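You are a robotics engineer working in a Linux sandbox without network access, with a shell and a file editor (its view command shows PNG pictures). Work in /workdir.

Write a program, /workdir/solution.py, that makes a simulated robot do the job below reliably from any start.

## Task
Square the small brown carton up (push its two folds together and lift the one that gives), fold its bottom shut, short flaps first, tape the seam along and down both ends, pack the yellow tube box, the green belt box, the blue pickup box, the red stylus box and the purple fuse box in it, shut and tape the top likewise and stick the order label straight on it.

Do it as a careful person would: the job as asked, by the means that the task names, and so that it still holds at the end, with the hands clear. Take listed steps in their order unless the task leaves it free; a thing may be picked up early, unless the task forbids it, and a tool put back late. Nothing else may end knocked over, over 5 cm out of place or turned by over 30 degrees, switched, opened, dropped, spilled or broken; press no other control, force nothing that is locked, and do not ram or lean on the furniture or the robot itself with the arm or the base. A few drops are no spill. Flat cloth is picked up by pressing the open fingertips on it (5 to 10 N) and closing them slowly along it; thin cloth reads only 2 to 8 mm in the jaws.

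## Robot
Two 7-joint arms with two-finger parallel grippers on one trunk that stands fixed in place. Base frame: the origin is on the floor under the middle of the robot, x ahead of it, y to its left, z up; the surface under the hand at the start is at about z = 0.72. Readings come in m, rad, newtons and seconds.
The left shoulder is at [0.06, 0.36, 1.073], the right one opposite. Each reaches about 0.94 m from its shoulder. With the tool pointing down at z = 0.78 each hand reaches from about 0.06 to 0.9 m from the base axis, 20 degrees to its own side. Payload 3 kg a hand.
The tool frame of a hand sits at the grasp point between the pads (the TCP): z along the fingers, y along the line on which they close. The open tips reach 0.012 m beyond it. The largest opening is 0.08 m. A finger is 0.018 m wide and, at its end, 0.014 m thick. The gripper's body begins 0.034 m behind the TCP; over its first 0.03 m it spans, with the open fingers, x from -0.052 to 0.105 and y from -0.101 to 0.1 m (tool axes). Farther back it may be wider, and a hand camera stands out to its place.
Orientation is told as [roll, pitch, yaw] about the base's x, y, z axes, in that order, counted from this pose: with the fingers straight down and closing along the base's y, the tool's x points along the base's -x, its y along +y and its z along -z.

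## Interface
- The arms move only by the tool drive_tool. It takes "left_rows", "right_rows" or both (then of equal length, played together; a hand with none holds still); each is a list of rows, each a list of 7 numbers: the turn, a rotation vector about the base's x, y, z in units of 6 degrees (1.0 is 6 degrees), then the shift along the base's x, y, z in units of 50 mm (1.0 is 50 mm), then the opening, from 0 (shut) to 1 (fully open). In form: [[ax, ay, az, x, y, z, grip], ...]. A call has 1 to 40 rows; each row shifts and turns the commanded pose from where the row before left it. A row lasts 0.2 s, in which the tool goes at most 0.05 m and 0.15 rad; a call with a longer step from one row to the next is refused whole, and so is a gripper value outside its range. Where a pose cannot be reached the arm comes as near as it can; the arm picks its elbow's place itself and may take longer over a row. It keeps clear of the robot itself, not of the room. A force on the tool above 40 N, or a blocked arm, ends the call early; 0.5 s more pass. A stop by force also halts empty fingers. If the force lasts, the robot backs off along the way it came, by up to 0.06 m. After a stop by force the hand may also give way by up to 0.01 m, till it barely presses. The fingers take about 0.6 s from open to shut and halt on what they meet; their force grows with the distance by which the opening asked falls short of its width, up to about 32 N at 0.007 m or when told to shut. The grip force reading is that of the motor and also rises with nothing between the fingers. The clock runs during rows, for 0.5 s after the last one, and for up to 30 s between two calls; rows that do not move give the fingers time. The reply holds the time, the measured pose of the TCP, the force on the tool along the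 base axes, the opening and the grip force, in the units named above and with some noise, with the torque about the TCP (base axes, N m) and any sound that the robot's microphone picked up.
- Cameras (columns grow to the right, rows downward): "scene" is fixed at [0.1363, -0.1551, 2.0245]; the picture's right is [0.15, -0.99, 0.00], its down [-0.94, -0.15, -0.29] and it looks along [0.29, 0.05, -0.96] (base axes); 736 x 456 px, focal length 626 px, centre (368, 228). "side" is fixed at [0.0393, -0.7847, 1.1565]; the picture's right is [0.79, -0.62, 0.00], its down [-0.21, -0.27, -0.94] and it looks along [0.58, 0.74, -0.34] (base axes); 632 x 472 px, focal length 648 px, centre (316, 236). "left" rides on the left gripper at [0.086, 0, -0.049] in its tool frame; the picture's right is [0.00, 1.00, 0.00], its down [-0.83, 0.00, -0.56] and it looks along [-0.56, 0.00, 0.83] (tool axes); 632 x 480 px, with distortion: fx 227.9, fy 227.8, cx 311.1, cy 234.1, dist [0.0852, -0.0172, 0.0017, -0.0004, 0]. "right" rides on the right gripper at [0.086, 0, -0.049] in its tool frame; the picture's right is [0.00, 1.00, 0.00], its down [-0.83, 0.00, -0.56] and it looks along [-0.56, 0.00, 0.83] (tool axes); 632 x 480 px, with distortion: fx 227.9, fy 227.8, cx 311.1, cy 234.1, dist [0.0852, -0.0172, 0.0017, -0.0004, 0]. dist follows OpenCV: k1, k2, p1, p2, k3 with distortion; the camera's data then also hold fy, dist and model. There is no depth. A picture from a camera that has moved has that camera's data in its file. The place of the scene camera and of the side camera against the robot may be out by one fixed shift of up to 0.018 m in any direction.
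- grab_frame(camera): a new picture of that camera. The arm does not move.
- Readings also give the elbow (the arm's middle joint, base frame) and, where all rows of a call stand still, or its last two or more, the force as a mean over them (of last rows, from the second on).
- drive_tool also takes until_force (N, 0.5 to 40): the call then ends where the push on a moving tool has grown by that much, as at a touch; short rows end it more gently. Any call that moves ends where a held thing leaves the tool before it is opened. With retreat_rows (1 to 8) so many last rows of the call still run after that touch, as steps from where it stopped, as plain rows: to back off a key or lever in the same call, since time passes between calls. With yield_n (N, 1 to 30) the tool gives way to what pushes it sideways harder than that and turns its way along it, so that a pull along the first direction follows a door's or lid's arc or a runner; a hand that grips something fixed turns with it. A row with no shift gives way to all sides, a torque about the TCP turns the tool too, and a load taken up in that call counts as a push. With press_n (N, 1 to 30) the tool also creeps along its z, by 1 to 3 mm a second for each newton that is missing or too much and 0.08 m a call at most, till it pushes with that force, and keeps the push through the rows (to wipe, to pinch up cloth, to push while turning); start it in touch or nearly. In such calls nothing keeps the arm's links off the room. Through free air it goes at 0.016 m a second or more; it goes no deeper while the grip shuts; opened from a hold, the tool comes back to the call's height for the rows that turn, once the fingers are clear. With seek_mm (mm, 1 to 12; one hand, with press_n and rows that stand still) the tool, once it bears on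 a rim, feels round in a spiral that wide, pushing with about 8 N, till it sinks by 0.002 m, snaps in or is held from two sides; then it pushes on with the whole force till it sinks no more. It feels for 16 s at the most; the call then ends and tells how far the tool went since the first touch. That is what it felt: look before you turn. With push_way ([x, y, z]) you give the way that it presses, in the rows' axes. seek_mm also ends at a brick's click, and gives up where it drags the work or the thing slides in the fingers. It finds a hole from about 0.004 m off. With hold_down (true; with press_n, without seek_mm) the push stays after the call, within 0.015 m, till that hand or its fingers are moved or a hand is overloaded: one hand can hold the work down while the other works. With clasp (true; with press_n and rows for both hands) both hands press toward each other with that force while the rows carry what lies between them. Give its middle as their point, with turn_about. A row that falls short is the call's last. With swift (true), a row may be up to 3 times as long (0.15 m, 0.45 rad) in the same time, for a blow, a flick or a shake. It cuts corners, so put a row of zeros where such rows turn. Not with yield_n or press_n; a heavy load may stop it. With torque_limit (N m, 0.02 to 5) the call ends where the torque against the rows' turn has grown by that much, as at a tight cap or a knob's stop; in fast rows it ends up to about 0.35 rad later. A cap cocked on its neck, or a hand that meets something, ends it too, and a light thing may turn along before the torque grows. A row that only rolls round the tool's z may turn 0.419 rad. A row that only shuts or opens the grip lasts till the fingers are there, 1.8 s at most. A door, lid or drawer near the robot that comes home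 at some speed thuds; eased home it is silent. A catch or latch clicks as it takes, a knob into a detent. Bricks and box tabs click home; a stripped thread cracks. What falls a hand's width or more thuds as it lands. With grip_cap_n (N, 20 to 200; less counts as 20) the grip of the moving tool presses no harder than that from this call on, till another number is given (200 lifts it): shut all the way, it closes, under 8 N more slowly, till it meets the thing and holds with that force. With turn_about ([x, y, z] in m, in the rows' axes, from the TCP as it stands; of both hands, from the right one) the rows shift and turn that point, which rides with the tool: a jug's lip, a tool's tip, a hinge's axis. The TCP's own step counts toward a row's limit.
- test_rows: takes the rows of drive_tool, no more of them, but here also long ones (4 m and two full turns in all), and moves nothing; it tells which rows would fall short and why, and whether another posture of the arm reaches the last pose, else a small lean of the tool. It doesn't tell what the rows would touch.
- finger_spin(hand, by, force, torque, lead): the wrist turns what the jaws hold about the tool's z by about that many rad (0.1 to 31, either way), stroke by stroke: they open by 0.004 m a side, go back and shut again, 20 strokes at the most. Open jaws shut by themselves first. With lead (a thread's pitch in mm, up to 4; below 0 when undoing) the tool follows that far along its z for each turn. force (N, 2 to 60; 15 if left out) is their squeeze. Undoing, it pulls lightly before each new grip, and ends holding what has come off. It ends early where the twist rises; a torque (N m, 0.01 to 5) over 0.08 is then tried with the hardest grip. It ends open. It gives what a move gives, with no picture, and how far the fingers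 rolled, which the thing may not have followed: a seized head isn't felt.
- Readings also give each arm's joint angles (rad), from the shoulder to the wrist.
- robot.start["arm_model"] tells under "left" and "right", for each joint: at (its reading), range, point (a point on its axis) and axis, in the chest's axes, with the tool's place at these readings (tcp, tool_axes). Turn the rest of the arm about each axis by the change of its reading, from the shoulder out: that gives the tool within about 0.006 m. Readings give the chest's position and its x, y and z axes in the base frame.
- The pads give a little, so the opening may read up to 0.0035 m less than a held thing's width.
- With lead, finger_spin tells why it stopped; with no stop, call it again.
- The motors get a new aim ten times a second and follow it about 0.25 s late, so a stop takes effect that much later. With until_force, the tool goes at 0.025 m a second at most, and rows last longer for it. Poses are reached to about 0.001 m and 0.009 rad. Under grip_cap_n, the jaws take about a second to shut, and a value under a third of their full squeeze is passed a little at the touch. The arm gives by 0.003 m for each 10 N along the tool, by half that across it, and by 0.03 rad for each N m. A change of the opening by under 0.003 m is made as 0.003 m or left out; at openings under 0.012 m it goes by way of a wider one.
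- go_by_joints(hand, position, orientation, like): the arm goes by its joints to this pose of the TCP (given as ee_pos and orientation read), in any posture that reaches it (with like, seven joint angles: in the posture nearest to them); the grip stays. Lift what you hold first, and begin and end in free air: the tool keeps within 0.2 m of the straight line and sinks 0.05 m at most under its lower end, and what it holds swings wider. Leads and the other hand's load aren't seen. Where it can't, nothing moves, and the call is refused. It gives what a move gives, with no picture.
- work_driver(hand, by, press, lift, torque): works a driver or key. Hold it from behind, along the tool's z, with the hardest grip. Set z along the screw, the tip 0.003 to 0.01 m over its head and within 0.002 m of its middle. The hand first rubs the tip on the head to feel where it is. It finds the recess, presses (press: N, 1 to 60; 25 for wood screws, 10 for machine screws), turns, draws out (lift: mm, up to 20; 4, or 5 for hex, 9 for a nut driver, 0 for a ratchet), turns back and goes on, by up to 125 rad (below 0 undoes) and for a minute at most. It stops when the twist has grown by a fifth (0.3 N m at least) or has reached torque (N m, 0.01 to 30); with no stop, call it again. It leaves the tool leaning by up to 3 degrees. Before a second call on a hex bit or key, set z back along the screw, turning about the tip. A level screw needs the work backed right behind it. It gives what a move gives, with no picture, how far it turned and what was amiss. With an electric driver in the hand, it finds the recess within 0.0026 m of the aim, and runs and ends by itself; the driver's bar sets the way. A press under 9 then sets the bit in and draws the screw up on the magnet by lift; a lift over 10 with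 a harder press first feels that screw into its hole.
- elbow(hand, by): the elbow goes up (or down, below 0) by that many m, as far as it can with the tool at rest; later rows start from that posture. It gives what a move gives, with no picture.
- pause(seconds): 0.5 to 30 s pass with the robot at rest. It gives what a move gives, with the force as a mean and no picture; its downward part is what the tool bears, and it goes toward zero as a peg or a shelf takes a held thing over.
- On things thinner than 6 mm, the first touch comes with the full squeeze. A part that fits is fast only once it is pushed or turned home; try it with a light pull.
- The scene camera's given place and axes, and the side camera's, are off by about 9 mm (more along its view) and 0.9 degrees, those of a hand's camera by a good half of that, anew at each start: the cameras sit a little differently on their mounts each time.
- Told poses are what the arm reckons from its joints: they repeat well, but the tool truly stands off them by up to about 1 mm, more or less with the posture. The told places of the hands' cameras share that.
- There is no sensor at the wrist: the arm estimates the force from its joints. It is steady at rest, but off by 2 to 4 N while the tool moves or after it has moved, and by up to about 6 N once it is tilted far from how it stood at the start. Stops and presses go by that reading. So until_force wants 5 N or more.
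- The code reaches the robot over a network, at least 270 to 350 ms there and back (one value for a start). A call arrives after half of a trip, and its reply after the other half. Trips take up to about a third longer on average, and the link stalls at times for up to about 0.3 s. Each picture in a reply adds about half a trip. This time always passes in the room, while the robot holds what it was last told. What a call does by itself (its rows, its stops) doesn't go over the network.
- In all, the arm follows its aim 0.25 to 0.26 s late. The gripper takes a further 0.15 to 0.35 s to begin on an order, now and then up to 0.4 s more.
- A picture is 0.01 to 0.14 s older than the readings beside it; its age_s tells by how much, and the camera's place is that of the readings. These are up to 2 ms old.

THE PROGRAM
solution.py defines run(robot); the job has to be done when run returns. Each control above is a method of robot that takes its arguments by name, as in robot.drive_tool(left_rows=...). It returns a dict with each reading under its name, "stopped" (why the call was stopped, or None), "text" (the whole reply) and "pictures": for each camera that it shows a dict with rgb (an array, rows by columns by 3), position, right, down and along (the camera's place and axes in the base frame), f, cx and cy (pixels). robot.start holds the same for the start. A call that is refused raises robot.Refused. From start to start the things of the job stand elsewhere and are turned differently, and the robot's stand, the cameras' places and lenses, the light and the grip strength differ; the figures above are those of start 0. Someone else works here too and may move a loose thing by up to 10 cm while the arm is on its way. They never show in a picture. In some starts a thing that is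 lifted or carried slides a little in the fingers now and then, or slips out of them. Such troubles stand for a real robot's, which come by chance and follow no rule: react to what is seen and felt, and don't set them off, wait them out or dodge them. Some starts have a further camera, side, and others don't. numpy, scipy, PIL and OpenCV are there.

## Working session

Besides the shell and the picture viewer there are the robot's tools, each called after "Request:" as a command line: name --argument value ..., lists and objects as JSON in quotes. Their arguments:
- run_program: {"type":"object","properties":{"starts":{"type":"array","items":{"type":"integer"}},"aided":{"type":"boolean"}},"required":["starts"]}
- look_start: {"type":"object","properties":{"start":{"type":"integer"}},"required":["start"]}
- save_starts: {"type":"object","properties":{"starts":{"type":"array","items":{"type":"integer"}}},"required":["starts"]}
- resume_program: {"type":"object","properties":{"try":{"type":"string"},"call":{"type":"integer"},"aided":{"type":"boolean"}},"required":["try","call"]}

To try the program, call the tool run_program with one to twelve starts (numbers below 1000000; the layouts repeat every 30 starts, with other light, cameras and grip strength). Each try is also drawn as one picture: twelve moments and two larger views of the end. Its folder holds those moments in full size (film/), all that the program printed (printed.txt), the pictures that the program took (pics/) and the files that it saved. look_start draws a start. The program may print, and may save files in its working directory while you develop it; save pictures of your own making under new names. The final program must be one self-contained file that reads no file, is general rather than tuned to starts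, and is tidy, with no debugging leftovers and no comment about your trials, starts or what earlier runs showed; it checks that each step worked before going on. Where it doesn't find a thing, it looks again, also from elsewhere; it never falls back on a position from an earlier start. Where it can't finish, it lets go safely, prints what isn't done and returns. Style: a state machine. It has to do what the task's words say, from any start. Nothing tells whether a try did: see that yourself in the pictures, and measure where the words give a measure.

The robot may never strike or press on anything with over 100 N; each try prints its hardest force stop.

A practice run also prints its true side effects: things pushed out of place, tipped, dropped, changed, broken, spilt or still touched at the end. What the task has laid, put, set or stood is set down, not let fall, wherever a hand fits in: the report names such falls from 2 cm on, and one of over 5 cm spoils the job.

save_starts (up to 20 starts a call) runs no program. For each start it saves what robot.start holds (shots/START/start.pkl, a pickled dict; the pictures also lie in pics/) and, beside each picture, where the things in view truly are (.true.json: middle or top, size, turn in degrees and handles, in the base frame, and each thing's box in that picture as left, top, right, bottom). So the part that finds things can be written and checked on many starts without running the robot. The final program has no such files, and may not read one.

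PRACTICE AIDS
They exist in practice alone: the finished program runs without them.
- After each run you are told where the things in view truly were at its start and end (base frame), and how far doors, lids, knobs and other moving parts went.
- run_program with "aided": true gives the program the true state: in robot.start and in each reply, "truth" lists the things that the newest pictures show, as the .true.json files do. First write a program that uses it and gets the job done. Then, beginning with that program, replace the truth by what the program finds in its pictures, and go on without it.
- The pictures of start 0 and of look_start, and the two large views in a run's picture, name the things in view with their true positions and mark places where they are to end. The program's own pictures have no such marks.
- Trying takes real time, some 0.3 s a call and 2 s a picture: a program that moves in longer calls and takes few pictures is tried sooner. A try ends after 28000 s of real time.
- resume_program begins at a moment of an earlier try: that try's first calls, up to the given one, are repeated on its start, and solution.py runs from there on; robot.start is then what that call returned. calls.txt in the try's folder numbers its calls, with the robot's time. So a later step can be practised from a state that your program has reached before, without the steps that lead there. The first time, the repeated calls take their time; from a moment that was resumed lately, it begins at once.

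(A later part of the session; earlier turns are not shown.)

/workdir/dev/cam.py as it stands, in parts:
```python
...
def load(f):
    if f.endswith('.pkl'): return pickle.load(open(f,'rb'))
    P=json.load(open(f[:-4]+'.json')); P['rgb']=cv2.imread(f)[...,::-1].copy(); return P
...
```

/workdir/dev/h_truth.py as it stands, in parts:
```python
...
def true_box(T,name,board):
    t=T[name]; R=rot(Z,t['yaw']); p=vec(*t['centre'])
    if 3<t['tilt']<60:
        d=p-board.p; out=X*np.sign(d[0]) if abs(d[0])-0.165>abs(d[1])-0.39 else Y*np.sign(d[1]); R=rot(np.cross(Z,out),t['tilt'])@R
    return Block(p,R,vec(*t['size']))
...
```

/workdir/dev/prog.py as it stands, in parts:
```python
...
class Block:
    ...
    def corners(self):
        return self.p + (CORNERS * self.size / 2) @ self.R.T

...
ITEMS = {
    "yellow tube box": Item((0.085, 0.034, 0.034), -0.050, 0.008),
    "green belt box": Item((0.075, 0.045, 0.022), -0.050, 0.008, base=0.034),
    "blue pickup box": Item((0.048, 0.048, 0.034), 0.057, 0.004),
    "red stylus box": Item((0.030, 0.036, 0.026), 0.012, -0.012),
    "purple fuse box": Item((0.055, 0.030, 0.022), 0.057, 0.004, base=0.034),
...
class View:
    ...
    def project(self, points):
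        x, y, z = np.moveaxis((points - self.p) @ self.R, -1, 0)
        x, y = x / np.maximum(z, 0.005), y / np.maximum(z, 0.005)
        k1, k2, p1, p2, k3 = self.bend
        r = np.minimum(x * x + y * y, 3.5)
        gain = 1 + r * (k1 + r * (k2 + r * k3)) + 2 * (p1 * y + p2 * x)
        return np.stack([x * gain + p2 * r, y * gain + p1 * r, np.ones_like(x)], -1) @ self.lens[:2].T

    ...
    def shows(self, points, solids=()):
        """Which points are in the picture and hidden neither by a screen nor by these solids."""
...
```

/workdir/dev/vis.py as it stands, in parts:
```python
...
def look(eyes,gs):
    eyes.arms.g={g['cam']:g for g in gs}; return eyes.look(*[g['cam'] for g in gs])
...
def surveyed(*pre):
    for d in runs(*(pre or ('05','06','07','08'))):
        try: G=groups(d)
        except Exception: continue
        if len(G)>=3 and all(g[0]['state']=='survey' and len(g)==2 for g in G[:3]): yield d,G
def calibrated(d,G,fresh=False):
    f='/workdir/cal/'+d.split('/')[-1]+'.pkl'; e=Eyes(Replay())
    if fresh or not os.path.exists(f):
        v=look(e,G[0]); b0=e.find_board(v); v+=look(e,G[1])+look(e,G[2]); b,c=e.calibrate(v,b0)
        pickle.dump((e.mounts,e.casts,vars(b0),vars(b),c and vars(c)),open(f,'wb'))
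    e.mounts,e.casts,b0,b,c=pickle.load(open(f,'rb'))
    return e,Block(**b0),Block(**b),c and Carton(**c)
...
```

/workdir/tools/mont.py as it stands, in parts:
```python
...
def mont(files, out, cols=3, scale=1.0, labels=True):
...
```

```bash
cd /workdir; cat src/10_arms.py src/40_grasps.py
```

```text
# ---------------------------------------------------------------------------------------- arms

OPEN, SHUT = 0.08, 0.0
FAST, SLOW, GENTLE = 0.24, 0.1, 0.02    # tool speeds in m/s
FINGER_TIP = 0.012                      # beyond the grasp point
FINGER_EDGE = 0.009                     # half a finger's width
ROW_TIME, ROW_TURN, ROWS_PER_CALL = 0.2, 0.145, 40
PLAIN_POSTURE = [0.0, 0.0, 0.0, 2.2, 0.0, 0.9, 0.0]
ELBOW_AHEAD = [1.2, 0.6, 0.2, 2.1, -1.6, 1.3, 0.8]      # for the left hand pointing forward


class Trouble(Exception):
    """A step did not go as it should."""


class OutOfReach(Trouble):
    """An arm could not follow its path."""


@dataclass
class Pose:
    """An aim for one hand, the speed to it, and the time to stay there."""
    p: np.ndarray
    R: np.ndarray
    opening: float = None
    speed: float = FAST
    wait: float = 0.0

    def __add__(self, shift):
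        return replace(self, p=self.p + shift)

    def __sub__(self, shift):
        return replace(self, p=self.p - shift)

    def but(self, **changes):
        return replace(self, **changes)

    def back(self, distance):
        """The pose drawn back along the fingers."""
        return self - self.R[:, 2] * distance

    def at_height(self, z):
        return self + Z * (z - self.p[2])


def tip(point, R, opening=None, x=0.0, y=0.0, **how):
    """The pose that puts the spot (x, y) of the fingertips' plane on a point."""
    return Pose(point - R @ vec(x, y, FINGER_TIP), R, opening, **how)


def downward(camera_side, lean=0):
    """Axes of a hand that points down and leans toward the side on which its camera is."""
    s, c = sincos(lean)
    return frame(-Z * c - camera_side * s, camera_side)


def heading(hand, R):
    """The turn of a hand about the vertical, counted the way its wrist can go."""
    middle = -60 if hand == "left" else 60
    return middle + wrap(bearing(-R[:, 0]) - middle)


class Arms:
    """Drives the hands through lists of poses and keeps the latest readings."""

    def __init__(self, robot):
        self.robot = robot
        self.reading = dict(robot.start)
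        self.aim = {}
        self.heard = ""         # the sounds during the last move
        for hand in HANDS:
            squeezing = self.reading[hand + "_grasp_force"] > 5
            self.aim[hand] = self.pose(hand).but(opening=SHUT if squeezing else self.width(hand))

    def pose(self, hand):
        R = Rotation.from_euler("xyz", self.reading[hand + "_orientation"]).as_matrix()
        return Pose(vec(*self.reading[hand + "_ee_pos"]), R @ downward(-X))

    def width(self, hand):
        return self.reading[hand + "_gripper_width"]

    def force(self, hand):
        return vec(*self.reading[hand + "_wrist_force"])

    def settle(self, *hands):
        """Count the next rows from the measured pose; only for hands that touch nothing."""
        for hand in hands:
            self.aim[hand] = self.pose(hand).but(opening=self.aim[hand].opening)

    def move(self, left=None, right=None, **options):
        """Play the paths side by side; None in a path keeps that hand where it is.

        Returns True if a touch asked for by until_force ended the move.
        """
        paths = {hand: path for hand, path in zip(HANDS, (left, right)) if path}
        rows, goal = self._rows(paths)
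        self.heard = ""
        for first in range(0, len(rows[next(iter(paths))]), ROWS_PER_CALL):
            last = first + ROWS_PER_CALL
            part = {hand + "_rows": rows[hand][first:last] for hand in paths}
            reply = self._call(self.robot.drive_tool, **part, **options)
            missed = "out of reach" in reply["text"] and any(
                np.linalg.norm(self.aim[hand].p + np.sum(rows[hand][:last], axis=0)[3:6] * 0.05
                               - self.pose(hand).p) > 0.008 for hand in paths)
            if reply["stopped"] or missed:
                for hand in paths:
                    squeezing = self.reading[hand + "_grasp_force"] > 5
                    self.aim[hand].opening = SHUT if squeezing else self.width(hand)
                self.settle(*paths)
                if "until_force" in options and "as was asked" in str(reply["stopped"]):
                    return True
                raise Trouble(reply["stopped"]) if reply["stopped"] else OutOfReach(
                    "a pose was out of reach")
        self.aim.update(goal)
        return False

    def travel(self, left=None, right=None):
        """Take empty hands through free air, and leave their arms in a plain posture."""
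        poses = {hand: pose for hand, pose in zip(HANDS, (left, right)) if pose}
        try:
            self.move(**{hand: [pose] for hand, pose in poses.items()})
        except OutOfReach:
            pass
        for hand, pose in poses.items():
            joints = self.reading[hand + "_joint angles"]
            wound = abs(joints[2]) > 1.6 or abs(joints[4]) > 1.8 or joints[5] < 0.1
            if wound or np.linalg.norm(self.pose(hand).p - pose.p) > 0.01:
                self.unwind(hand, pose)
        self.settle(*poses)

    def reaches(self, hand, path):
        """Whether the hand can follow a path from where it is."""
        rows = self._rows({hand: path})[0][hand][:ROWS_PER_CALL]
        try:
            return "every row is in reach" in self.robot.test_rows(**{hand + "_rows": rows})["text"]
        except self.robot.Refused:
            return False

    def unwind(self, hand, pose, like=PLAIN_POSTURE):
        """Go through free air to a pose, with the joints as near as can be to given angles."""
        angles = Rotation.from_matrix(pose.R @ downward(-X).T).as_euler("xyz")
        self._call(self.robot.go_by_joints, hand=hand, position=pose.p.tolist(),
                   orientation=angles.tolist(), like=like)
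        self.settle(hand)

    def _call(self, control, **arguments):
        try:
            reply = control(**arguments)
        except self.robot.Refused as refusal:
            raise Trouble(f"a move was refused: {refusal}") from refusal
        self.reading.update(reply)
        self.heard += "".join(line for line in reply["text"].splitlines() if line.startswith("heard"))
        return reply

    def _rows(self, paths):
        """The rows for some paths, and the aims at which they end."""
        now = {hand: self.aim[hand] for hand in paths}
        rows = {hand: [] for hand in paths}
        for goals in itertools.zip_longest(*paths.values()):
            legs = {hand: Leg(hand, now[hand], goal or now[hand].but(wait=0))
                    for hand, goal in zip(paths, goals)}
            count = max(leg.count for leg in legs.values())
            still = round(max(leg.goal.wait for leg in legs.values()) / ROW_TIME)
            for hand, leg in legs.items():
                rows[hand] += leg.rows(count, still)
                now[hand] = leg.goal.but(speed=FAST, wait=0)
        return rows, now


class Leg:
    """The straight way of one hand from a pose to the next."""

    def __init__(self, hand, start, goal):
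        self.start = start
        self.goal = goal if goal.opening is not None else goal.but(opening=start.opening)
        self.shift = goal.p - start.p
        self.swing = np.zeros(3)
        if max(start.R[2, 2], goal.R[2, 2]) < -0.7:
            swing = heading(hand, goal.R) - heading(hand, start.R)
            if abs(swing) > 120:        # the shortest turn may be one that the wrist cannot make
                self.swing = Z * math.radians(swing)
        self.rest = rotvec(turn(-self.swing) @ goal.R @ start.R.T)
        angle = np.linalg.norm(self.swing + self.rest)
        self.count = max(1, math.ceil(np.linalg.norm(self.shift) / (goal.speed * ROW_TIME) - 1e-6),
                         math.ceil(angle / ROW_TURN))

    def rows(self, count, still):
        grip = float(np.clip(self.goal.opening / OPEN, 0, 1))
        turned = [turn(self.swing * f) @ turn(self.rest * f) for f in np.linspace(0, 1, count + 1)]
        shift = (self.shift / count / 0.05).tolist()
        rows = [(np.degrees(rotvec(b @ a.T)) / 6).round(9).tolist() + shift + [grip]
                for a, b in zip(turned, turned[1:])]
        return rows + [[0.0] * 6 + [grip]] * still


# -------------------------------------------------------------------------------------- grasps

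LEFT_SHOULDER = vec(0.06, 0.36, 1.073)
SPARE_OPENING = 0.018


def surface_points(middle, size, spacing=0.012):
    """Points all over a block that lies along the axes."""
    grids = [np.linspace(-s / 2, s / 2, max(2, int(s / spacing) + 1)) for s in size]
    points = np.array(list(itertools.product(*grids)))
    return points[np.isclose(np.abs(points), np.divide(size, 2)).any(axis=1)] + middle


HAND_POINTS = np.vstack([
    surface_points((0, 0, -0.05), (0.042, 0.204, 0.032)),
    surface_points((0, 0, -0.1), (0.06, 0.204, 0.068), 0.02),
    surface_points((-0.041, 0, -0.062), (0.022, 0.04, 0.048)),
    surface_points((0.093, 0, -0.06), (0.036, 0.036, 0.036)),
    surface_points((0, 0, -0.2), (0.1, 0.1, 0.14), 0.03)])
FINGER_POINTS = np.vstack([surface_points((0, 0.007, 0), (0.018, 0.014, 0.024), 0.007),
                           surface_points((0, 0.0135, -0.023), (0.018, 0.027, 0.022), 0.009)])


def clearance(pose, obstacles):
    """How far the hand stays from the obstacles, at a pose and on its way there and away."""
    finger = FINGER_POINTS + Y * pose.opening / 2
    points = np.vstack([HAND_POINTS, finger, finger * vec(1, -1, 1)]) @ pose.R.T
    places = (pose, pose.back(0.025), pose.back(0.06), pose + Z * 0.03)
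    points = np.vstack([points + place.p for place in places])
    return min(block.distance(points).min() for block in obstacles)


def stretch(pose):
    """How far from the shoulder the left wrist has to be for a pose."""
    wrist = pose.back(0.207).p - LEFT_SHOULDER
    along = wrist @ pose.R[:, 2]
    return math.hypot(along, np.linalg.norm(wrist - along * pose.R[:, 2]) - 0.088)


def effort(pose, obstacles):
    """How awkward a pose is for the left hand, or None if it cannot be taken."""
    twist = abs(heading("left", pose.R) + 60 - bearing(pose.p - LEFT_SHOULDER))
    if twist > 150 or max(stretch(pose), stretch(pose + Z * 0.1)) > 0.705:
        return None
    room = clearance(pose, obstacles)
    if room < 0.002:
        return None
    return twist / 180 + max(0, stretch(pose) - 0.66) * 20 + max(0, 0.008 - room) * 200


def topside(box):
    """The same box with its axes renamed so that z points upward."""
    up = int(np.argmax(np.abs(box.R[2])))
    order = [(up + 1) % 3, (up + 2) % 3, up]
    flip = np.sign(box.R[2, up])
    return Block(box.p, box.R[:, order] * vec(flip, 1, flip), box.size[order])


@dataclass
class Grip:
    """A way to hold a box, told in the box's own axes so that it holds wherever the box is.

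    With a roll or a yaw the jaws meet the box askew and straighten it as they shut.
    """
    quarter_turns: int
    depth: float
    offset: float = 0.0     # of the fingers from the box's middle, toward the camera
    pitch: float = 0.0
    roll: float = 0.0
    yaw: float = 0.0

    def width(self, box):
        return box.size[1 - self.quarter_turns % 2]

    def oddness(self):
        return (abs(self.offset) * 20 - self.depth * 120 + abs(self.pitch) / 40 + abs(self.roll) / 12
                + abs(self.yaw) / 15)

    def pose(self, box):
        width, (s, c) = self.width(box), sincos(abs(self.yaw))
        depth = self.depth + width / 2 * sincos(abs(self.roll))[0]
        R = box.R @ downward(azimuth(90 * self.quarter_turns + self.yaw))
        point = box.point(0, 0, box.size[2] / 2 - depth) + R[:, 0] * self.offset
        R = R @ rot(Y, self.pitch) @ rot(X, self.roll)
        return tip(point, R, (width + 2 * FINGER_EDGE * s) / c + SPARE_OPENING)


def packing_reach(item):
    """Where along the seam the hand goes for an item, clear of both standing short flaps."""
    return math.copysign(np.clip(abs(item.near), 0.017, 0.043), item.near)


def packing_grips(box, item):
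    """The grips with which a box can go straight into its place."""
    if abs(box.size[2] - item.size[2]) > 0.002:
        return []
    depth = 0.012 if item.base else 0.007 + (item.size[2] - 0.026) / 2
    offset = abs(item.near) - abs(packing_reach(item))
    grips = [Grip(k, depth, offset) for k in range(4)]
    return [grip for grip in grips if abs(grip.width(box) - item.size[1]) < 0.002]


def moving_grips(box):
    """All grips with which a box can be put somewhere else."""
    grips = [Grip(k, depth, end * (box.size[k % 2] / 2 - 0.014), pitch, roll, yaw)
             for k, depth, end, pitch, roll, yaw in itertools.product(
                 range(4), (0.014, 0.009), (0, -1, 1), (0, -18, 18, -35, 35, -50, 50),
                 range(-30, 31, 10), (0, -13, 13))]
    return [grip for grip in grips if grip.pose(box).opening <= OPEN]


def ranked(grips, box, obstacles):
    """The best grips that the left hand can take, the easiest first."""
    near = [block for block in obstacles if block.distance(box.p) < 0.25]
    costs = ((effort(grip.pose(box), near), grip) for grip in sorted(grips, key=Grip.oddness))
    costs = ((cost + grip.oddness(), grip) for cost, grip in costs if cost is not None)
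    return [grip for _, grip in sorted(itertools.islice(costs, 40), key=lambda pair: pair[0])]
```

```bash
cd /workdir; cat src/50_paths.py; cat dev/v_cart.py dev/v_show.py dev/data.py tools/mont.py; ls runs | tail -40; ls shots | wc -l
```

```text
# --------------------------------------------------------------------------------------- paths

def lookout(carton, side, distance=0.15):
    """The pose from which the hand on one side (1 left, -1 right) sees the whole carton."""
    point = carton.point(side * distance)
    point[2] = max(0.98, 2 * carton.middle[2] - BOARD_TOP + (0.135 if carton.posture == "inverted"
                                                             else 0.2))
    return Pose(point, downward(carton.left * side, 20 + (distance - 0.15) * 60), OPEN)


def carried(pose, start, end, R=np.eye(3), **how):
    """The pose of a hand that has taken a point of what it holds elsewhere and turned it by R."""
    return Pose(end + R @ (pose.p - start), R @ pose.R, **how)


def squaring_paths(carton):
    """Both hands push the folds together, the right one lifts its fold and bends it past square.

    Card springs back, so the fold is held well beyond the square for a while.
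    """
    Q, begin = rot(Z, carton.yaw), max(2.0, 90 - carton.skew)
    fold = vec(carton.x, carton.y, BOARD_TOP) - Q @ Y * (LENGTH + WIDTH * sincos(begin)[1]) / 2

    def squeeze(angle):
        return np.interp(angle, [5, 10, 20, 40, 70], [0.0105, 0.007, 0.004, 0.002, 0.001])

    def pusher(angle, push):
        lean, z = np.clip(angle - 16, 0, 42), np.interp(angle, [20, 50], [0.0025, 0.0035])
        s, c = sincos(lean)
        heel = min(2 * FINGER_EDGE, (0.0065 - z) / max(s, 1e-6)) * c
        y = LENGTH + WIDTH * sincos(angle)[1] + heel - push
        return tip(fold + Q @ vec(0, y, z), Q @ downward(-Y, -lean), SHUT, x=-FINGER_EDGE)

    def pad(y, z, roll):
        R = Q @ rot(X, roll) @ downward(-X)
        return tip(fold + Q @ vec(-0.015, y, CARD + z), R, OPEN, y=-OPEN / 2)

    def lifter(angle, push):
        y = push - np.interp(angle, [2, 70], [0, 0.002])
        return pad(y, WIDTH * sincos(angle)[0] - 0.0017, 12)

    def bender(angle, up):
        s, c = sincos(angle)
        return pad(WIDTH * (sincos(max(73, begin + 3))[1] - c), WIDTH * s + up, 3)

    left, right = ([pose + Z * 0.1, pose + Z * 0.012, pose.but(speed=0.02)]
                   for pose in (pusher(begin, -0.005), lifter(begin, -0.005)))
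    for angle in [begin] + [a for a in (5, 8, 12, 16, 20, 25, 30, 40, 50, 60, 70) if a > begin]:
        speed = GENTLE if angle == begin else 0.03
        left.append(pusher(angle, squeeze(angle)).but(speed=speed, wait=0.4 * (angle == begin)))
        right.append(lifter(angle, squeeze(angle)).but(speed=speed))
    last, first = left[-1].but(wait=0, speed=FAST), max(76, begin + 6)
    left += [last + Q @ vec(0, y, z) for y, z in ((0.005, 0), (0.014, 0.01), (0.03, 0.04),
                                                  (0.06, 0.09), (0.08, 0.16))]
    right += [bender(first, -0.005).but(speed=0.015, wait=0.4),
              bender(first + 4, -0.0055).but(speed=GENTLE), bender(92, -0.006).but(speed=0.06)]
    right += [bender(angle, up).but(speed=SLOW)
              for angle, up in ((102, -0.005), (112, -0.004), (124, -0.003))]
    right += [bender(133, -0.002).but(speed=GENTLE, wait=4.0)]
    right += [bender(angle, up).but(speed=SLOW) for angle, up in (
        (125, 0.002), (110, 0.004), (100, 0.008), (90, 0.02), (85, 0.05))]
    return left, right


def short_flap_path(carton, side, end, peak, hold):
    """Fingertips drag a short flap (end 1 near, -1 far) inward by its edge and on past level."""
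    along = azimuth(carton.yaw - carton.skew) * side
    inward = -end * side * np.cross(Z, along)
    hinge = carton.point(0, end * SHORT_HINGE, -SHORT_DROP) + along * 0.03
    begin = carton.flaps[(1 - end) // 2]

    def at(reach, up, **how):
        return tip(hinge + inward * reach + Z * up, downward(along, -12), SHUT, **how)

    def arc(angle, **how):
        s, c = sincos(angle)
        if angle > 90:
            return at(0.048 * s + 0.014, 0.048 * c + 0.002, **how)
        press = np.interp(angle, [40, 70], [0.003, 0])
        return at(FLAP * s - 0.006, FLAP * c + 0.002 - press, **how)

    path = [arc(begin) + Z * 0.04, arc(begin) + Z * 0.011, arc(begin, speed=GENTLE)]
    path += [arc(angle, speed=0.09) for angle in range(-15, 106, 15) if begin + 5 < angle < peak]
    return path + [arc(peak, speed=0.09, wait=hold), arc(100, speed=SLOW), arc(90, speed=SLOW),
                   at(0.058, 0.03, speed=0.15), at(0.058, 0.105)]


def long_flap_push(carton, side, angle, near, radius=0.056, gap=0.0, speed=SLOW):
    """The pose in which a hand leans on the outside of a long flap that stands at this angle."""
    outward, (s, c) = carton.left * side, sincos(angle)
    lean = np.interp(angle, [0, 45], [35, 42])
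    way, normal, R = Z * c - outward * s, outward * c + Z * s, downward(outward, lean)
    hinge = carton.point(side * LONG_HINGE, near)
    if angle < -lean:       # the flap's edge rests on the side of the fingers
        if side < 0:        # turned, so that the low camera keeps off the label feeder
            R = rot(Z, np.interp(angle, [-70, -36], [min(0, 82 - carton.yaw), 0])) @ R
        point = hinge + way * FLAP + normal * 0.002 + outward * gap + R[:, 2] * (FLAP - radius)
        leading = -0.014 * np.sign(round(R[:, 1] @ outward, 3))
        return tip(point, R, SHUT, x=-FINGER_EDGE, y=leading, speed=speed)
    edge = -FINGER_EDGE if angle < 90 - lean else FINGER_EDGE
    return tip(hinge + way * radius + normal * (0.002 + gap), R, 0.028, x=edge, speed=speed)


def sweeping_path(carton, side, end, near):
    """A hand comes in behind a long flap and sweeps it up to an angle; near(angle) tells where."""
    begin = max(-100, carton.flaps[2 + (1 - side) // 2] - 22)
    start = long_flap_push(carton, side, begin, near(begin), gap=0.012 if begin < -50 else 0.004)
    angles = [a for a in (-100, -85, -70, -55, -36, -20, 0, 20, 40) if begin <= a < end] + [end]
    return ([(start + carton.left * side * 0.03 + Z * 0.1).but(speed=FAST),
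             (start + carton.left * side * 0.015 + Z * 0.04).but(speed=0.15), start.but(speed=0.08)]
            + [long_flap_push(carton, side, angle, near(angle)) for angle in angles])


def long_flap_drag(carton, side, angle, down=0.0, speed=0.07):
    """Fingertips on the edge of a long flap: dragging it so does not topple an empty carton."""
    s, c = sincos(angle)
    inward = -carton.left * side
    down += np.interp(angle, [0, 20, 45, 70], [0.0055, 0.005, 0.003, 0])
    hinge = carton.point(side * LONG_HINGE, 0.075 if side > 0 else -0.045, -down)
    if side > 0:
        point = hinge + inward * 0.069 * s + Z * (0.069 * c + 0.002 * s)
        return tip(point, downward(carton.near, 10), SHUT, x=FINGER_EDGE, speed=speed)
    R = downward(-inward, np.interp(angle, [0, 45], [22, 42]))
    if angle < 48:
        return tip(hinge + 0.069 * (inward * s + Z * c), R, SHUT, x=-0.002, speed=speed)
    point = hinge + 0.058 * (inward * s + Z * c) + 0.002 * (Z * s - inward * c)
    return tip(point, R, SHUT, x=FINGER_EDGE, speed=speed)


def dragging_path(carton, side, end):
    """A hand comes down on the edge of a long flap and drags it inward to an angle."""
    begin = min(45, carton.flaps[2 + (1 - side) // 2])
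    start = long_flap_drag(carton, side, begin, speed=GENTLE)
    return ([(start + carton.left * side * 0.03 + Z * 0.06).but(speed=FAST),
             (start + Z * 0.03).but(speed=0.15), (start + Z * 0.014).but(speed=0.08),
             start.but(wait=0.2)]
            + [long_flap_drag(carton, side, angle) for angle in (8, 15, 30, 45, 60, 75, 90)
               if begin < angle <= end])


def seam_pin(carton, angle, up=0.0, **how):
    """The left hand with one finger on the left long flap; at 90 degrees it pins both flaps."""
    s, c = sincos(angle)
    opening = np.interp(angle, [0, 60], [OPEN, 0.048])
    point = carton.point(LONG_HINGE - 0.045 * s + 0.002 * c - opening / 2, 0.078,
                         0.045 * c + 0.002 * s + up)
    return tip(point, downward(carton.near, 10), opening, x=FINGER_EDGE, **how)


def side_pin(carton, up, **how):
    """The left hand on the shut carton, clear of the gun's way."""
    return tip(carton.point(0.052, 0, 0.002 + up), downward(carton.left, 45), OPEN, x=FINGER_EDGE,
               **how)


def spreading_path(carton, side):
    """A hand reaches into the carton and bends a long flap far outward, so that it stays level."""
    outward = carton.left * side

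    def at(angle, gap=0.0, up=0.0, **how):
        s, c = sincos(angle)
        lean = np.interp(angle, [10, 70], [25, 10])
        radius = np.interp(angle, [0, 45], [0.053, 0.045])
        point = (carton.point(side * LONG_HINGE, 0.02, up) + radius * (outward * s + Z * c)
                 + (0.002 + gap) * (Z * s - outward * c))
        edge = FINGER_EDGE if angle < 90 + lean else -FINGER_EDGE
        return tip(point, downward(outward, lean), SHUT, x=edge, **how)

    begin = min(0, -carton.flaps[2 + (1 - side) // 2])
    return ([at(0, -0.06, 0.1), at(begin, 0.016, 0.05), at(begin, 0.016, speed=SLOW)]
            + [at(angle, speed=0.09) for angle in (begin, 15, 30, 45, 60, 80, 99, 101, 120, 135)]
            + [at(147, speed=0.09, wait=4.0), at(120, speed=0.15), at(101, speed=0.15),
               at(99, 0.01, speed=0.15), at(99, 0.04, speed=0.15), at(99, 0.04, 0.1)])


ROLLER = vec(0.17, 0.0345, 0.015)      # the axle of the gun's roller, in the tool's axes
END_WALL = LENGTH / 2 + CARD + 0.012    # where that axle is when the roller touches an end


def gun_lifting(grasp):
    """The hand raises the gun's handle while the board bears its head, till it hangs steeply.

    Lifted level, the gun would swivel between the pads.
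    """
    path = []
    for angle in (4, 10, 18, 27, 35):
        s, c = sincos(angle)
        path.append(Pose(grasp.p + Z * (0.178 * s + 0.044 * (c - 1)), grasp.R @ rot(Y, -angle),
                         speed=SLOW))
    return path


def gun_pose(carton, slide, near, up, slope, speed=0.05, wait=0.0):
    """The right hand with the gun's roller at a place over the seam and its handle at a slope."""
    s, c = sincos(slope)
    R = frame(carton.left, -(carton.near * c + Z * s))
    R = rot(Z, -carton.skew * np.interp(up, [-0.01, 0.005], [1, 0])) @ R   # flat on the end walls
    return Pose(carton.point(0, near, up + 0.002) - R @ (ROLLER + slide), R, None, speed, wait)
exec(open('/workdir/dev/vis.py').read())
from multiprocessing import Pool
cv2.setNumThreads(1)
def one(a):
    d,G=a; e,_,b,c=calibrated(d,G); out=[]
    for gs in G[3:]:
        g=gs[-1]; st=g['state']
        if not (st in('assess','fold_long','inspect_tape','inspect_label') or (st=='pack' and len(gs)==2)): continue
        ex=unflat(g['carton']); tc=true_carton(g['truth'],ex); t=time.time(); c=e.find_carton(look(e,gs),ex,b); t=time.time()-t
        name=d.split('/')[-1].replace('start','')+':'+gs[0]['path'].split('/')[-1][:3]
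        if c is None: out.append((name,st,tc,None,0,None,t,ex)); continue
        out.append((name,st,tc,c,e.support,np.r_[(c.x-tc.x)*1000,(c.y-tc.y)*1000,c.yaw-tc.yaw,c.skew-tc.skew,np.subtract(c.flaps,tc.flaps)],t,ex))
    return out
with Pool(2) as P: R=sum(P.map(one,list(surveyed(*sys.argv[1:]))),[])
pickle.dump(R,open('/tmp/cart.pkl','wb'))
import collections; K=collections.defaultdict(list); n=0
for name,st,tc,c,s,err,t,ex in R:
    if c is None or c.posture!=tc.posture or np.abs(err[:2]).max()>3 or np.abs(err[2:4]).max()>2.5 or np.abs(err[4:]).max()>8 or s<0.6:
        n+=1
        if n<=int(os.environ.get('N',30)): print(name,st[:8],tc.posture[:3],c and c.posture[:3],'sk%.0f'%tc.skew,np.round(tc.flaps).astype(int),'s%.2f'%s,c and np.round(err).astype(int),'off %.0f'%(1000*math.hypot(ex.x-tc.x,ex.y-tc.y)))
    else: K[st[:9],tc.posture].append(np.r_[err,s])
for k,v in K.items(): print(k,len(v),'mean',np.round(np.mean(v,0)[:4],1),'sd',np.round(np.std(v,0)[:8],1),'smin %.2f'%np.min(v,0)[-1])
print(n,'bad of',len(R),'time %.1f'%np.mean([r[6] for r in R]))
exec(open('/workdir/dev/vis.py').read())
ims=[]
for a in sys.argv[1:]:
    r,n=a.split(':'); d,G=next(surveyed(r.replace('_','_start')+'/'*0)) if 0 else [x for x in surveyed(r[:3]) if x[0].endswith('start'+r[4:])][0]
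    e,_,b,c=calibrated(d,G); gs=[x for x in G if x[0]['path'].split('/')[-1][:3]==n][0]; ex=unflat(gs[-1]['carton']); V=look(e,gs); c=e.find_carton(V,ex,b) or ex
    for v,g in zip(V,gs):
        im=draw(v,g,c.panels(),scale=1.5); u,w=(v.project(c.middle)*1.5).astype(int); u=np.clip(u,220,728); w=np.clip(w,190,530)
        im=np.clip(im[w-190:w+190,u-220:u+220]*1.2,0,255).astype(np.uint8); cv2.putText(im,a+' '+str(np.round(c.flaps).astype(int)),(3,14),0,0.5,(0,255,0),1); ims.append(im)
mont(ims,'/workdir/v/a.png',4)
"""Recorded pictures with the truth at that time."""
import sys,glob,pickle,json,cv2,numpy as np
def pic(p):
    P=json.load(open(p[:-4]+'.json')); P['rgb']=cv2.imread(p)[...,::-1].copy(); return P
def grabs(d):
    G=pickle.load(open(d+'/grabs.pkl','rb')); P=sorted(p for p in glob.glob(d+'/pics/*.png') if '/000_' not in p)
    for g,p in zip(G,P): g['path']=p; assert p.endswith(g['cam']+'.png'),(p,g['cam'])
    return [g for g in G if 'path' in g]
def runs(*pre): return [d for p in pre for d in sorted(glob.glob('/workdir/runs/'+p+'*'))]
import sys, cv2, numpy as np
def mont(files, out, cols=3, scale=1.0, labels=True):
    ims=[cv2.imread(f) if isinstance(f,str) else f for f in files]
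    h=max(i.shape[0] for i in ims); w=max(i.shape[1] for i in ims)
    rows=(len(ims)+cols-1)//cols
    M=np.zeros((rows*h,cols*w,3),np.uint8)
    for k,i in enumerate(ims):
        i=i.copy()
        if labels and isinstance(files[k],str): cv2.putText(i,files[k][-40:],(5,15),0,0.5,(0,255,255),1)
        M[(k//cols)*h:(k//cols)*h+i.shape[0],(k%cols)*w:(k%cols)*w+i.shape[1]]=i
    if scale!=1: M=cv2.resize(M,None,fx=scale,fy=scale,interpolation=cv2.INTER_AREA if scale<1 else cv2.INTER_CUBIC)
    cv2.imwrite(out,M)
if __name__=='__main__':
    mont(sys.argv[4:],sys.argv[1],int(sys.argv[2]),float(sys.argv[3]))
050_start0
051_start0
051_start3
051_start9
052_start1
052_start3
053_start3
053_start6
054_start3
055_start3
056_start6
057_start1
057_start12
057_start18
057_start26
057_start3
057_start6
058_start1
058_start12
059_start1
059_start13
059_start26
059_start3
059_start4
059_start6
060_start1
060_start26
060_start3
060_start4
060_start42
061_start1
061_start17
061_start23
061_start3
061_start4
061_start58
061_start6
062_start23
063_start1
063_start6
30
```

```bash
cd /workdir; export OMP_NUM_THREADS=1; cat > dev/v_boxcol.py <<'E'
exec(open('/workdir/dev/vis.py').read())
ims=[]
for d,G in list(surveyed('061'))[:6]:
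    ims.append(G[2][0]['path'] if G[2][0]['cam']=='left' else G[2][1]['path'])
    hv=[gs for gs in G if gs[0]['state'] in('pack','clear') and len(gs)==1 and gs[0]['cam']=='left']
    ims.append(hv[0][0]['path'] if hv else ims[-1])
mont(ims,'/workdir/v/a.png',4,0.75)
E
python3 dev/v_boxcol.py; python3 -c "
import json,glob
T=json.load(open(glob.glob('/workdir/shots/1/pics/*scene*.true.json')[0]))
print([ (t['name'],t.get('size'),t.get('tilt')) for t in (T if isinstance(T,list) else T['things']) if 'box' in t['name']])"
```

```text
[('yellow tube box', [0.085, 0.034, 0.034], 23), ('green belt box', [0.075, 0.045, 0.022], 0), ('blue pickup box', [0.048, 0.048, 0.034], 20), ('red stylus box', [0.036, 0.03, 0.026], 0), ('purple fuse box', [0.055, 0.03, 0.022], 0)]
```

View /workdir/v/a.png

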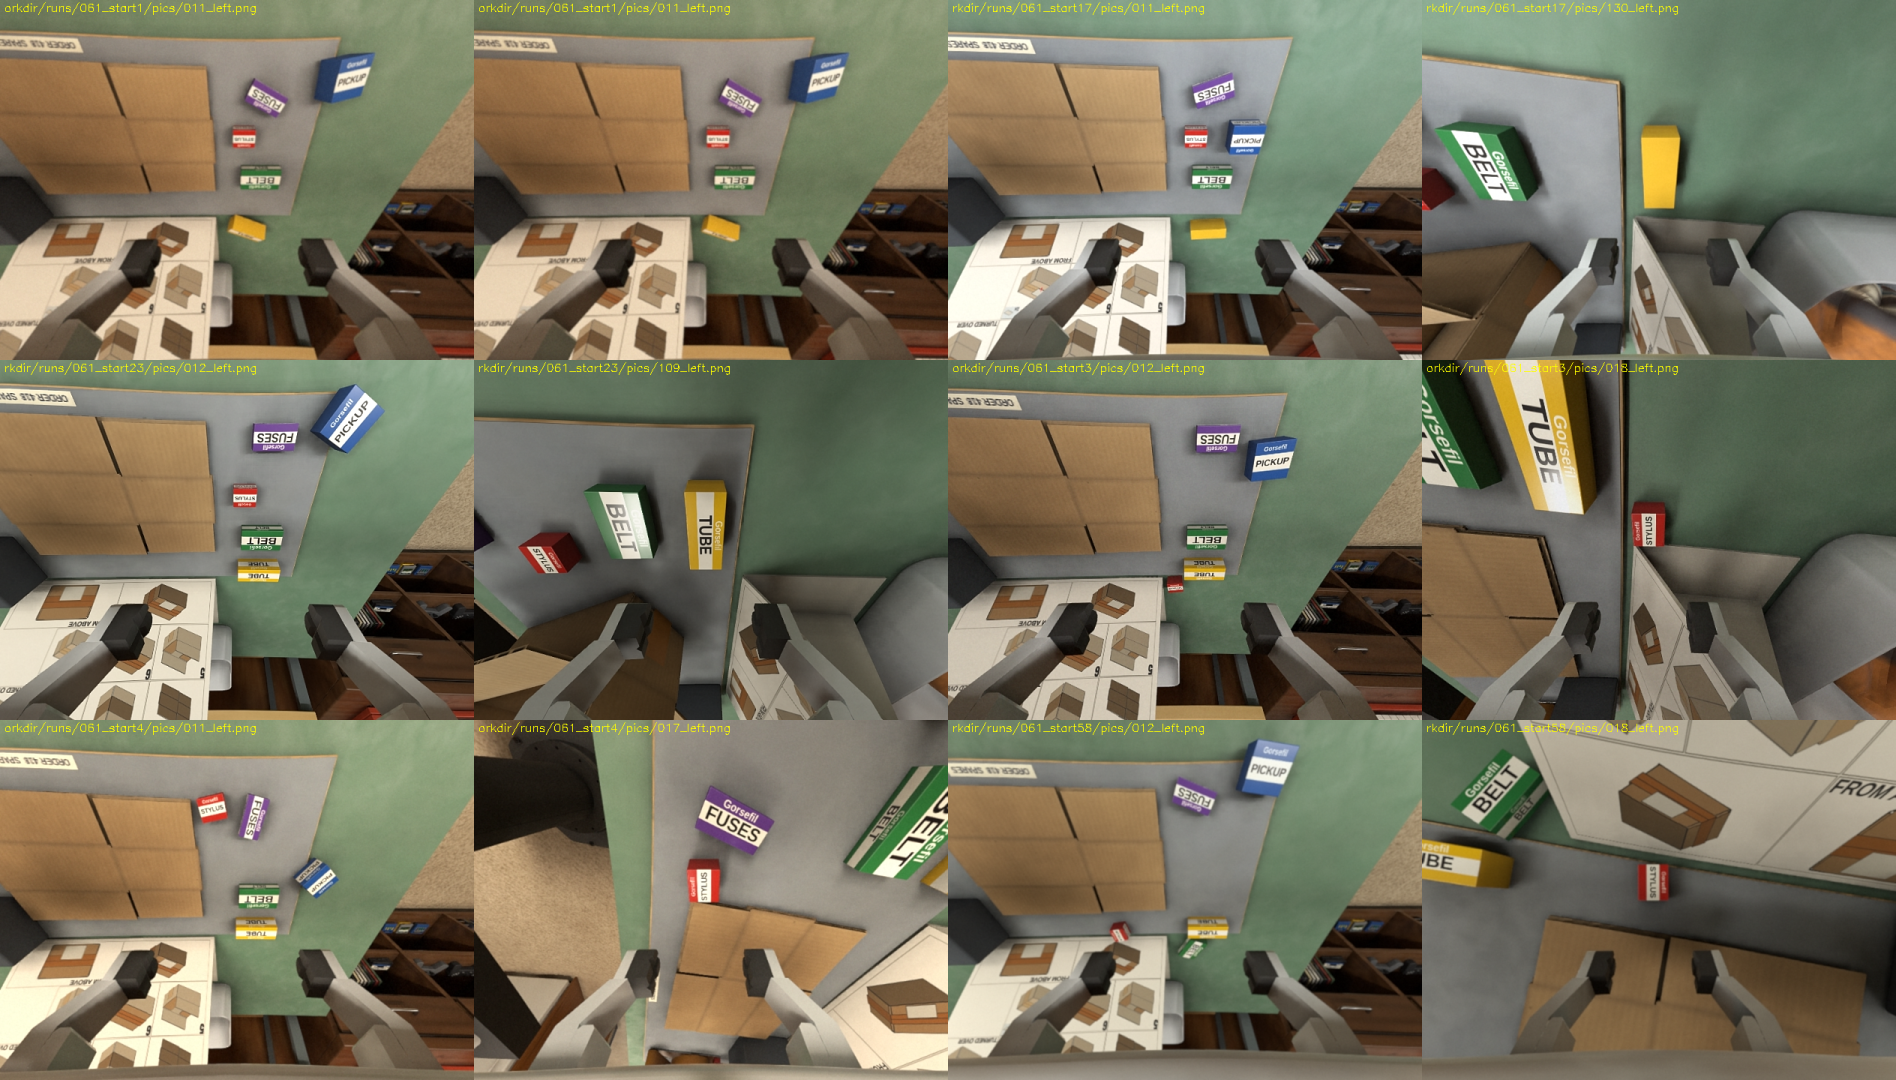

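```bash
cd /workdir; export OMP_NUM_THREADS=1; cat > dev/v_boxcol.py <<'E'
exec(open('/workdir/dev/vis.py').read())
P={n:[] for n in list(ITEMS)+['bg']}
for d,G in list(surveyed('061','057')):
    e,_,b,c=calibrated(d,G)
    for gs in [G[1],G[2]]+[gs for gs in G if gs[0]['state'] in('pack','clear') and len(gs)==1 and gs[0]['cam']=='left'][:3]:
        V=look(e,gs)
        for v,g in zip(V,gs):
            if v.hand!='left': continue
            bg=np.ones(v.light.shape,np.uint8)
            for n in ITEMS:
                if n not in g['truth']: continue
                bx=true_box(g['truth'],n,b)
                if not v.shows(bx.corners()).any(): continue
                hull=cv2.convexHull(v.project(bx.corners()).astype(np.int32)); m=cv2.fillConvexPoly(np.zeros(v.light.shape,np.uint8),hull,1)
                bg[cv2.dilate(m,np.ones((15,15)))>0]=0
                if not v.shows(bx.corners()).all() or bx.p[2]>0.77: continue
                m=cv2.erode(m,np.ones((5,5)))>0; q=np.c_[v.warm[m],v.yellow[m]]; P[n].append(q[np.random.permutation(len(q))[:600]])
            m=bg>0; q=np.c_[v.warm[m],v.yellow[m]]; P['bg'].append(q[np.random.permutation(len(q))[:4000]])
im=np.full((900,900,3),255,np.uint8)
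def px(q): return (450+q[:,0]*180).astype(int).clip(0,899),(450-q[:,1]*180).astype(int).clip(0,899)
for n,col in zip(['bg']+list(ITEMS),[(120,120,120),(0,190,220),(0,160,0),(255,60,0),(0,0,255),(200,0,160)]):
    u,w=px(np.vstack(P[n])); im[w,u]=col
for k in np.arange(-2,2.1,0.5):
    cv2.line(im,(int(450+k*180),0),(int(450+k*180),899),(200,200,200),1); cv2.line(im,(0,int(450+k*180)),(899,int(450+k*180)),(200,200,200),1)
    cv2.putText(im,'%.1f'%k,(int(450+k*180),890),0,0.4,(0,0,0)); cv2.putText(im,'%.1f'%k,(2,int(450-k*180)),0,0.4,(0,0,0))
cv2.imwrite('/workdir/v/a.png',im)
E
python3 dev/v_boxcol.py
```

```text
(no output)
```

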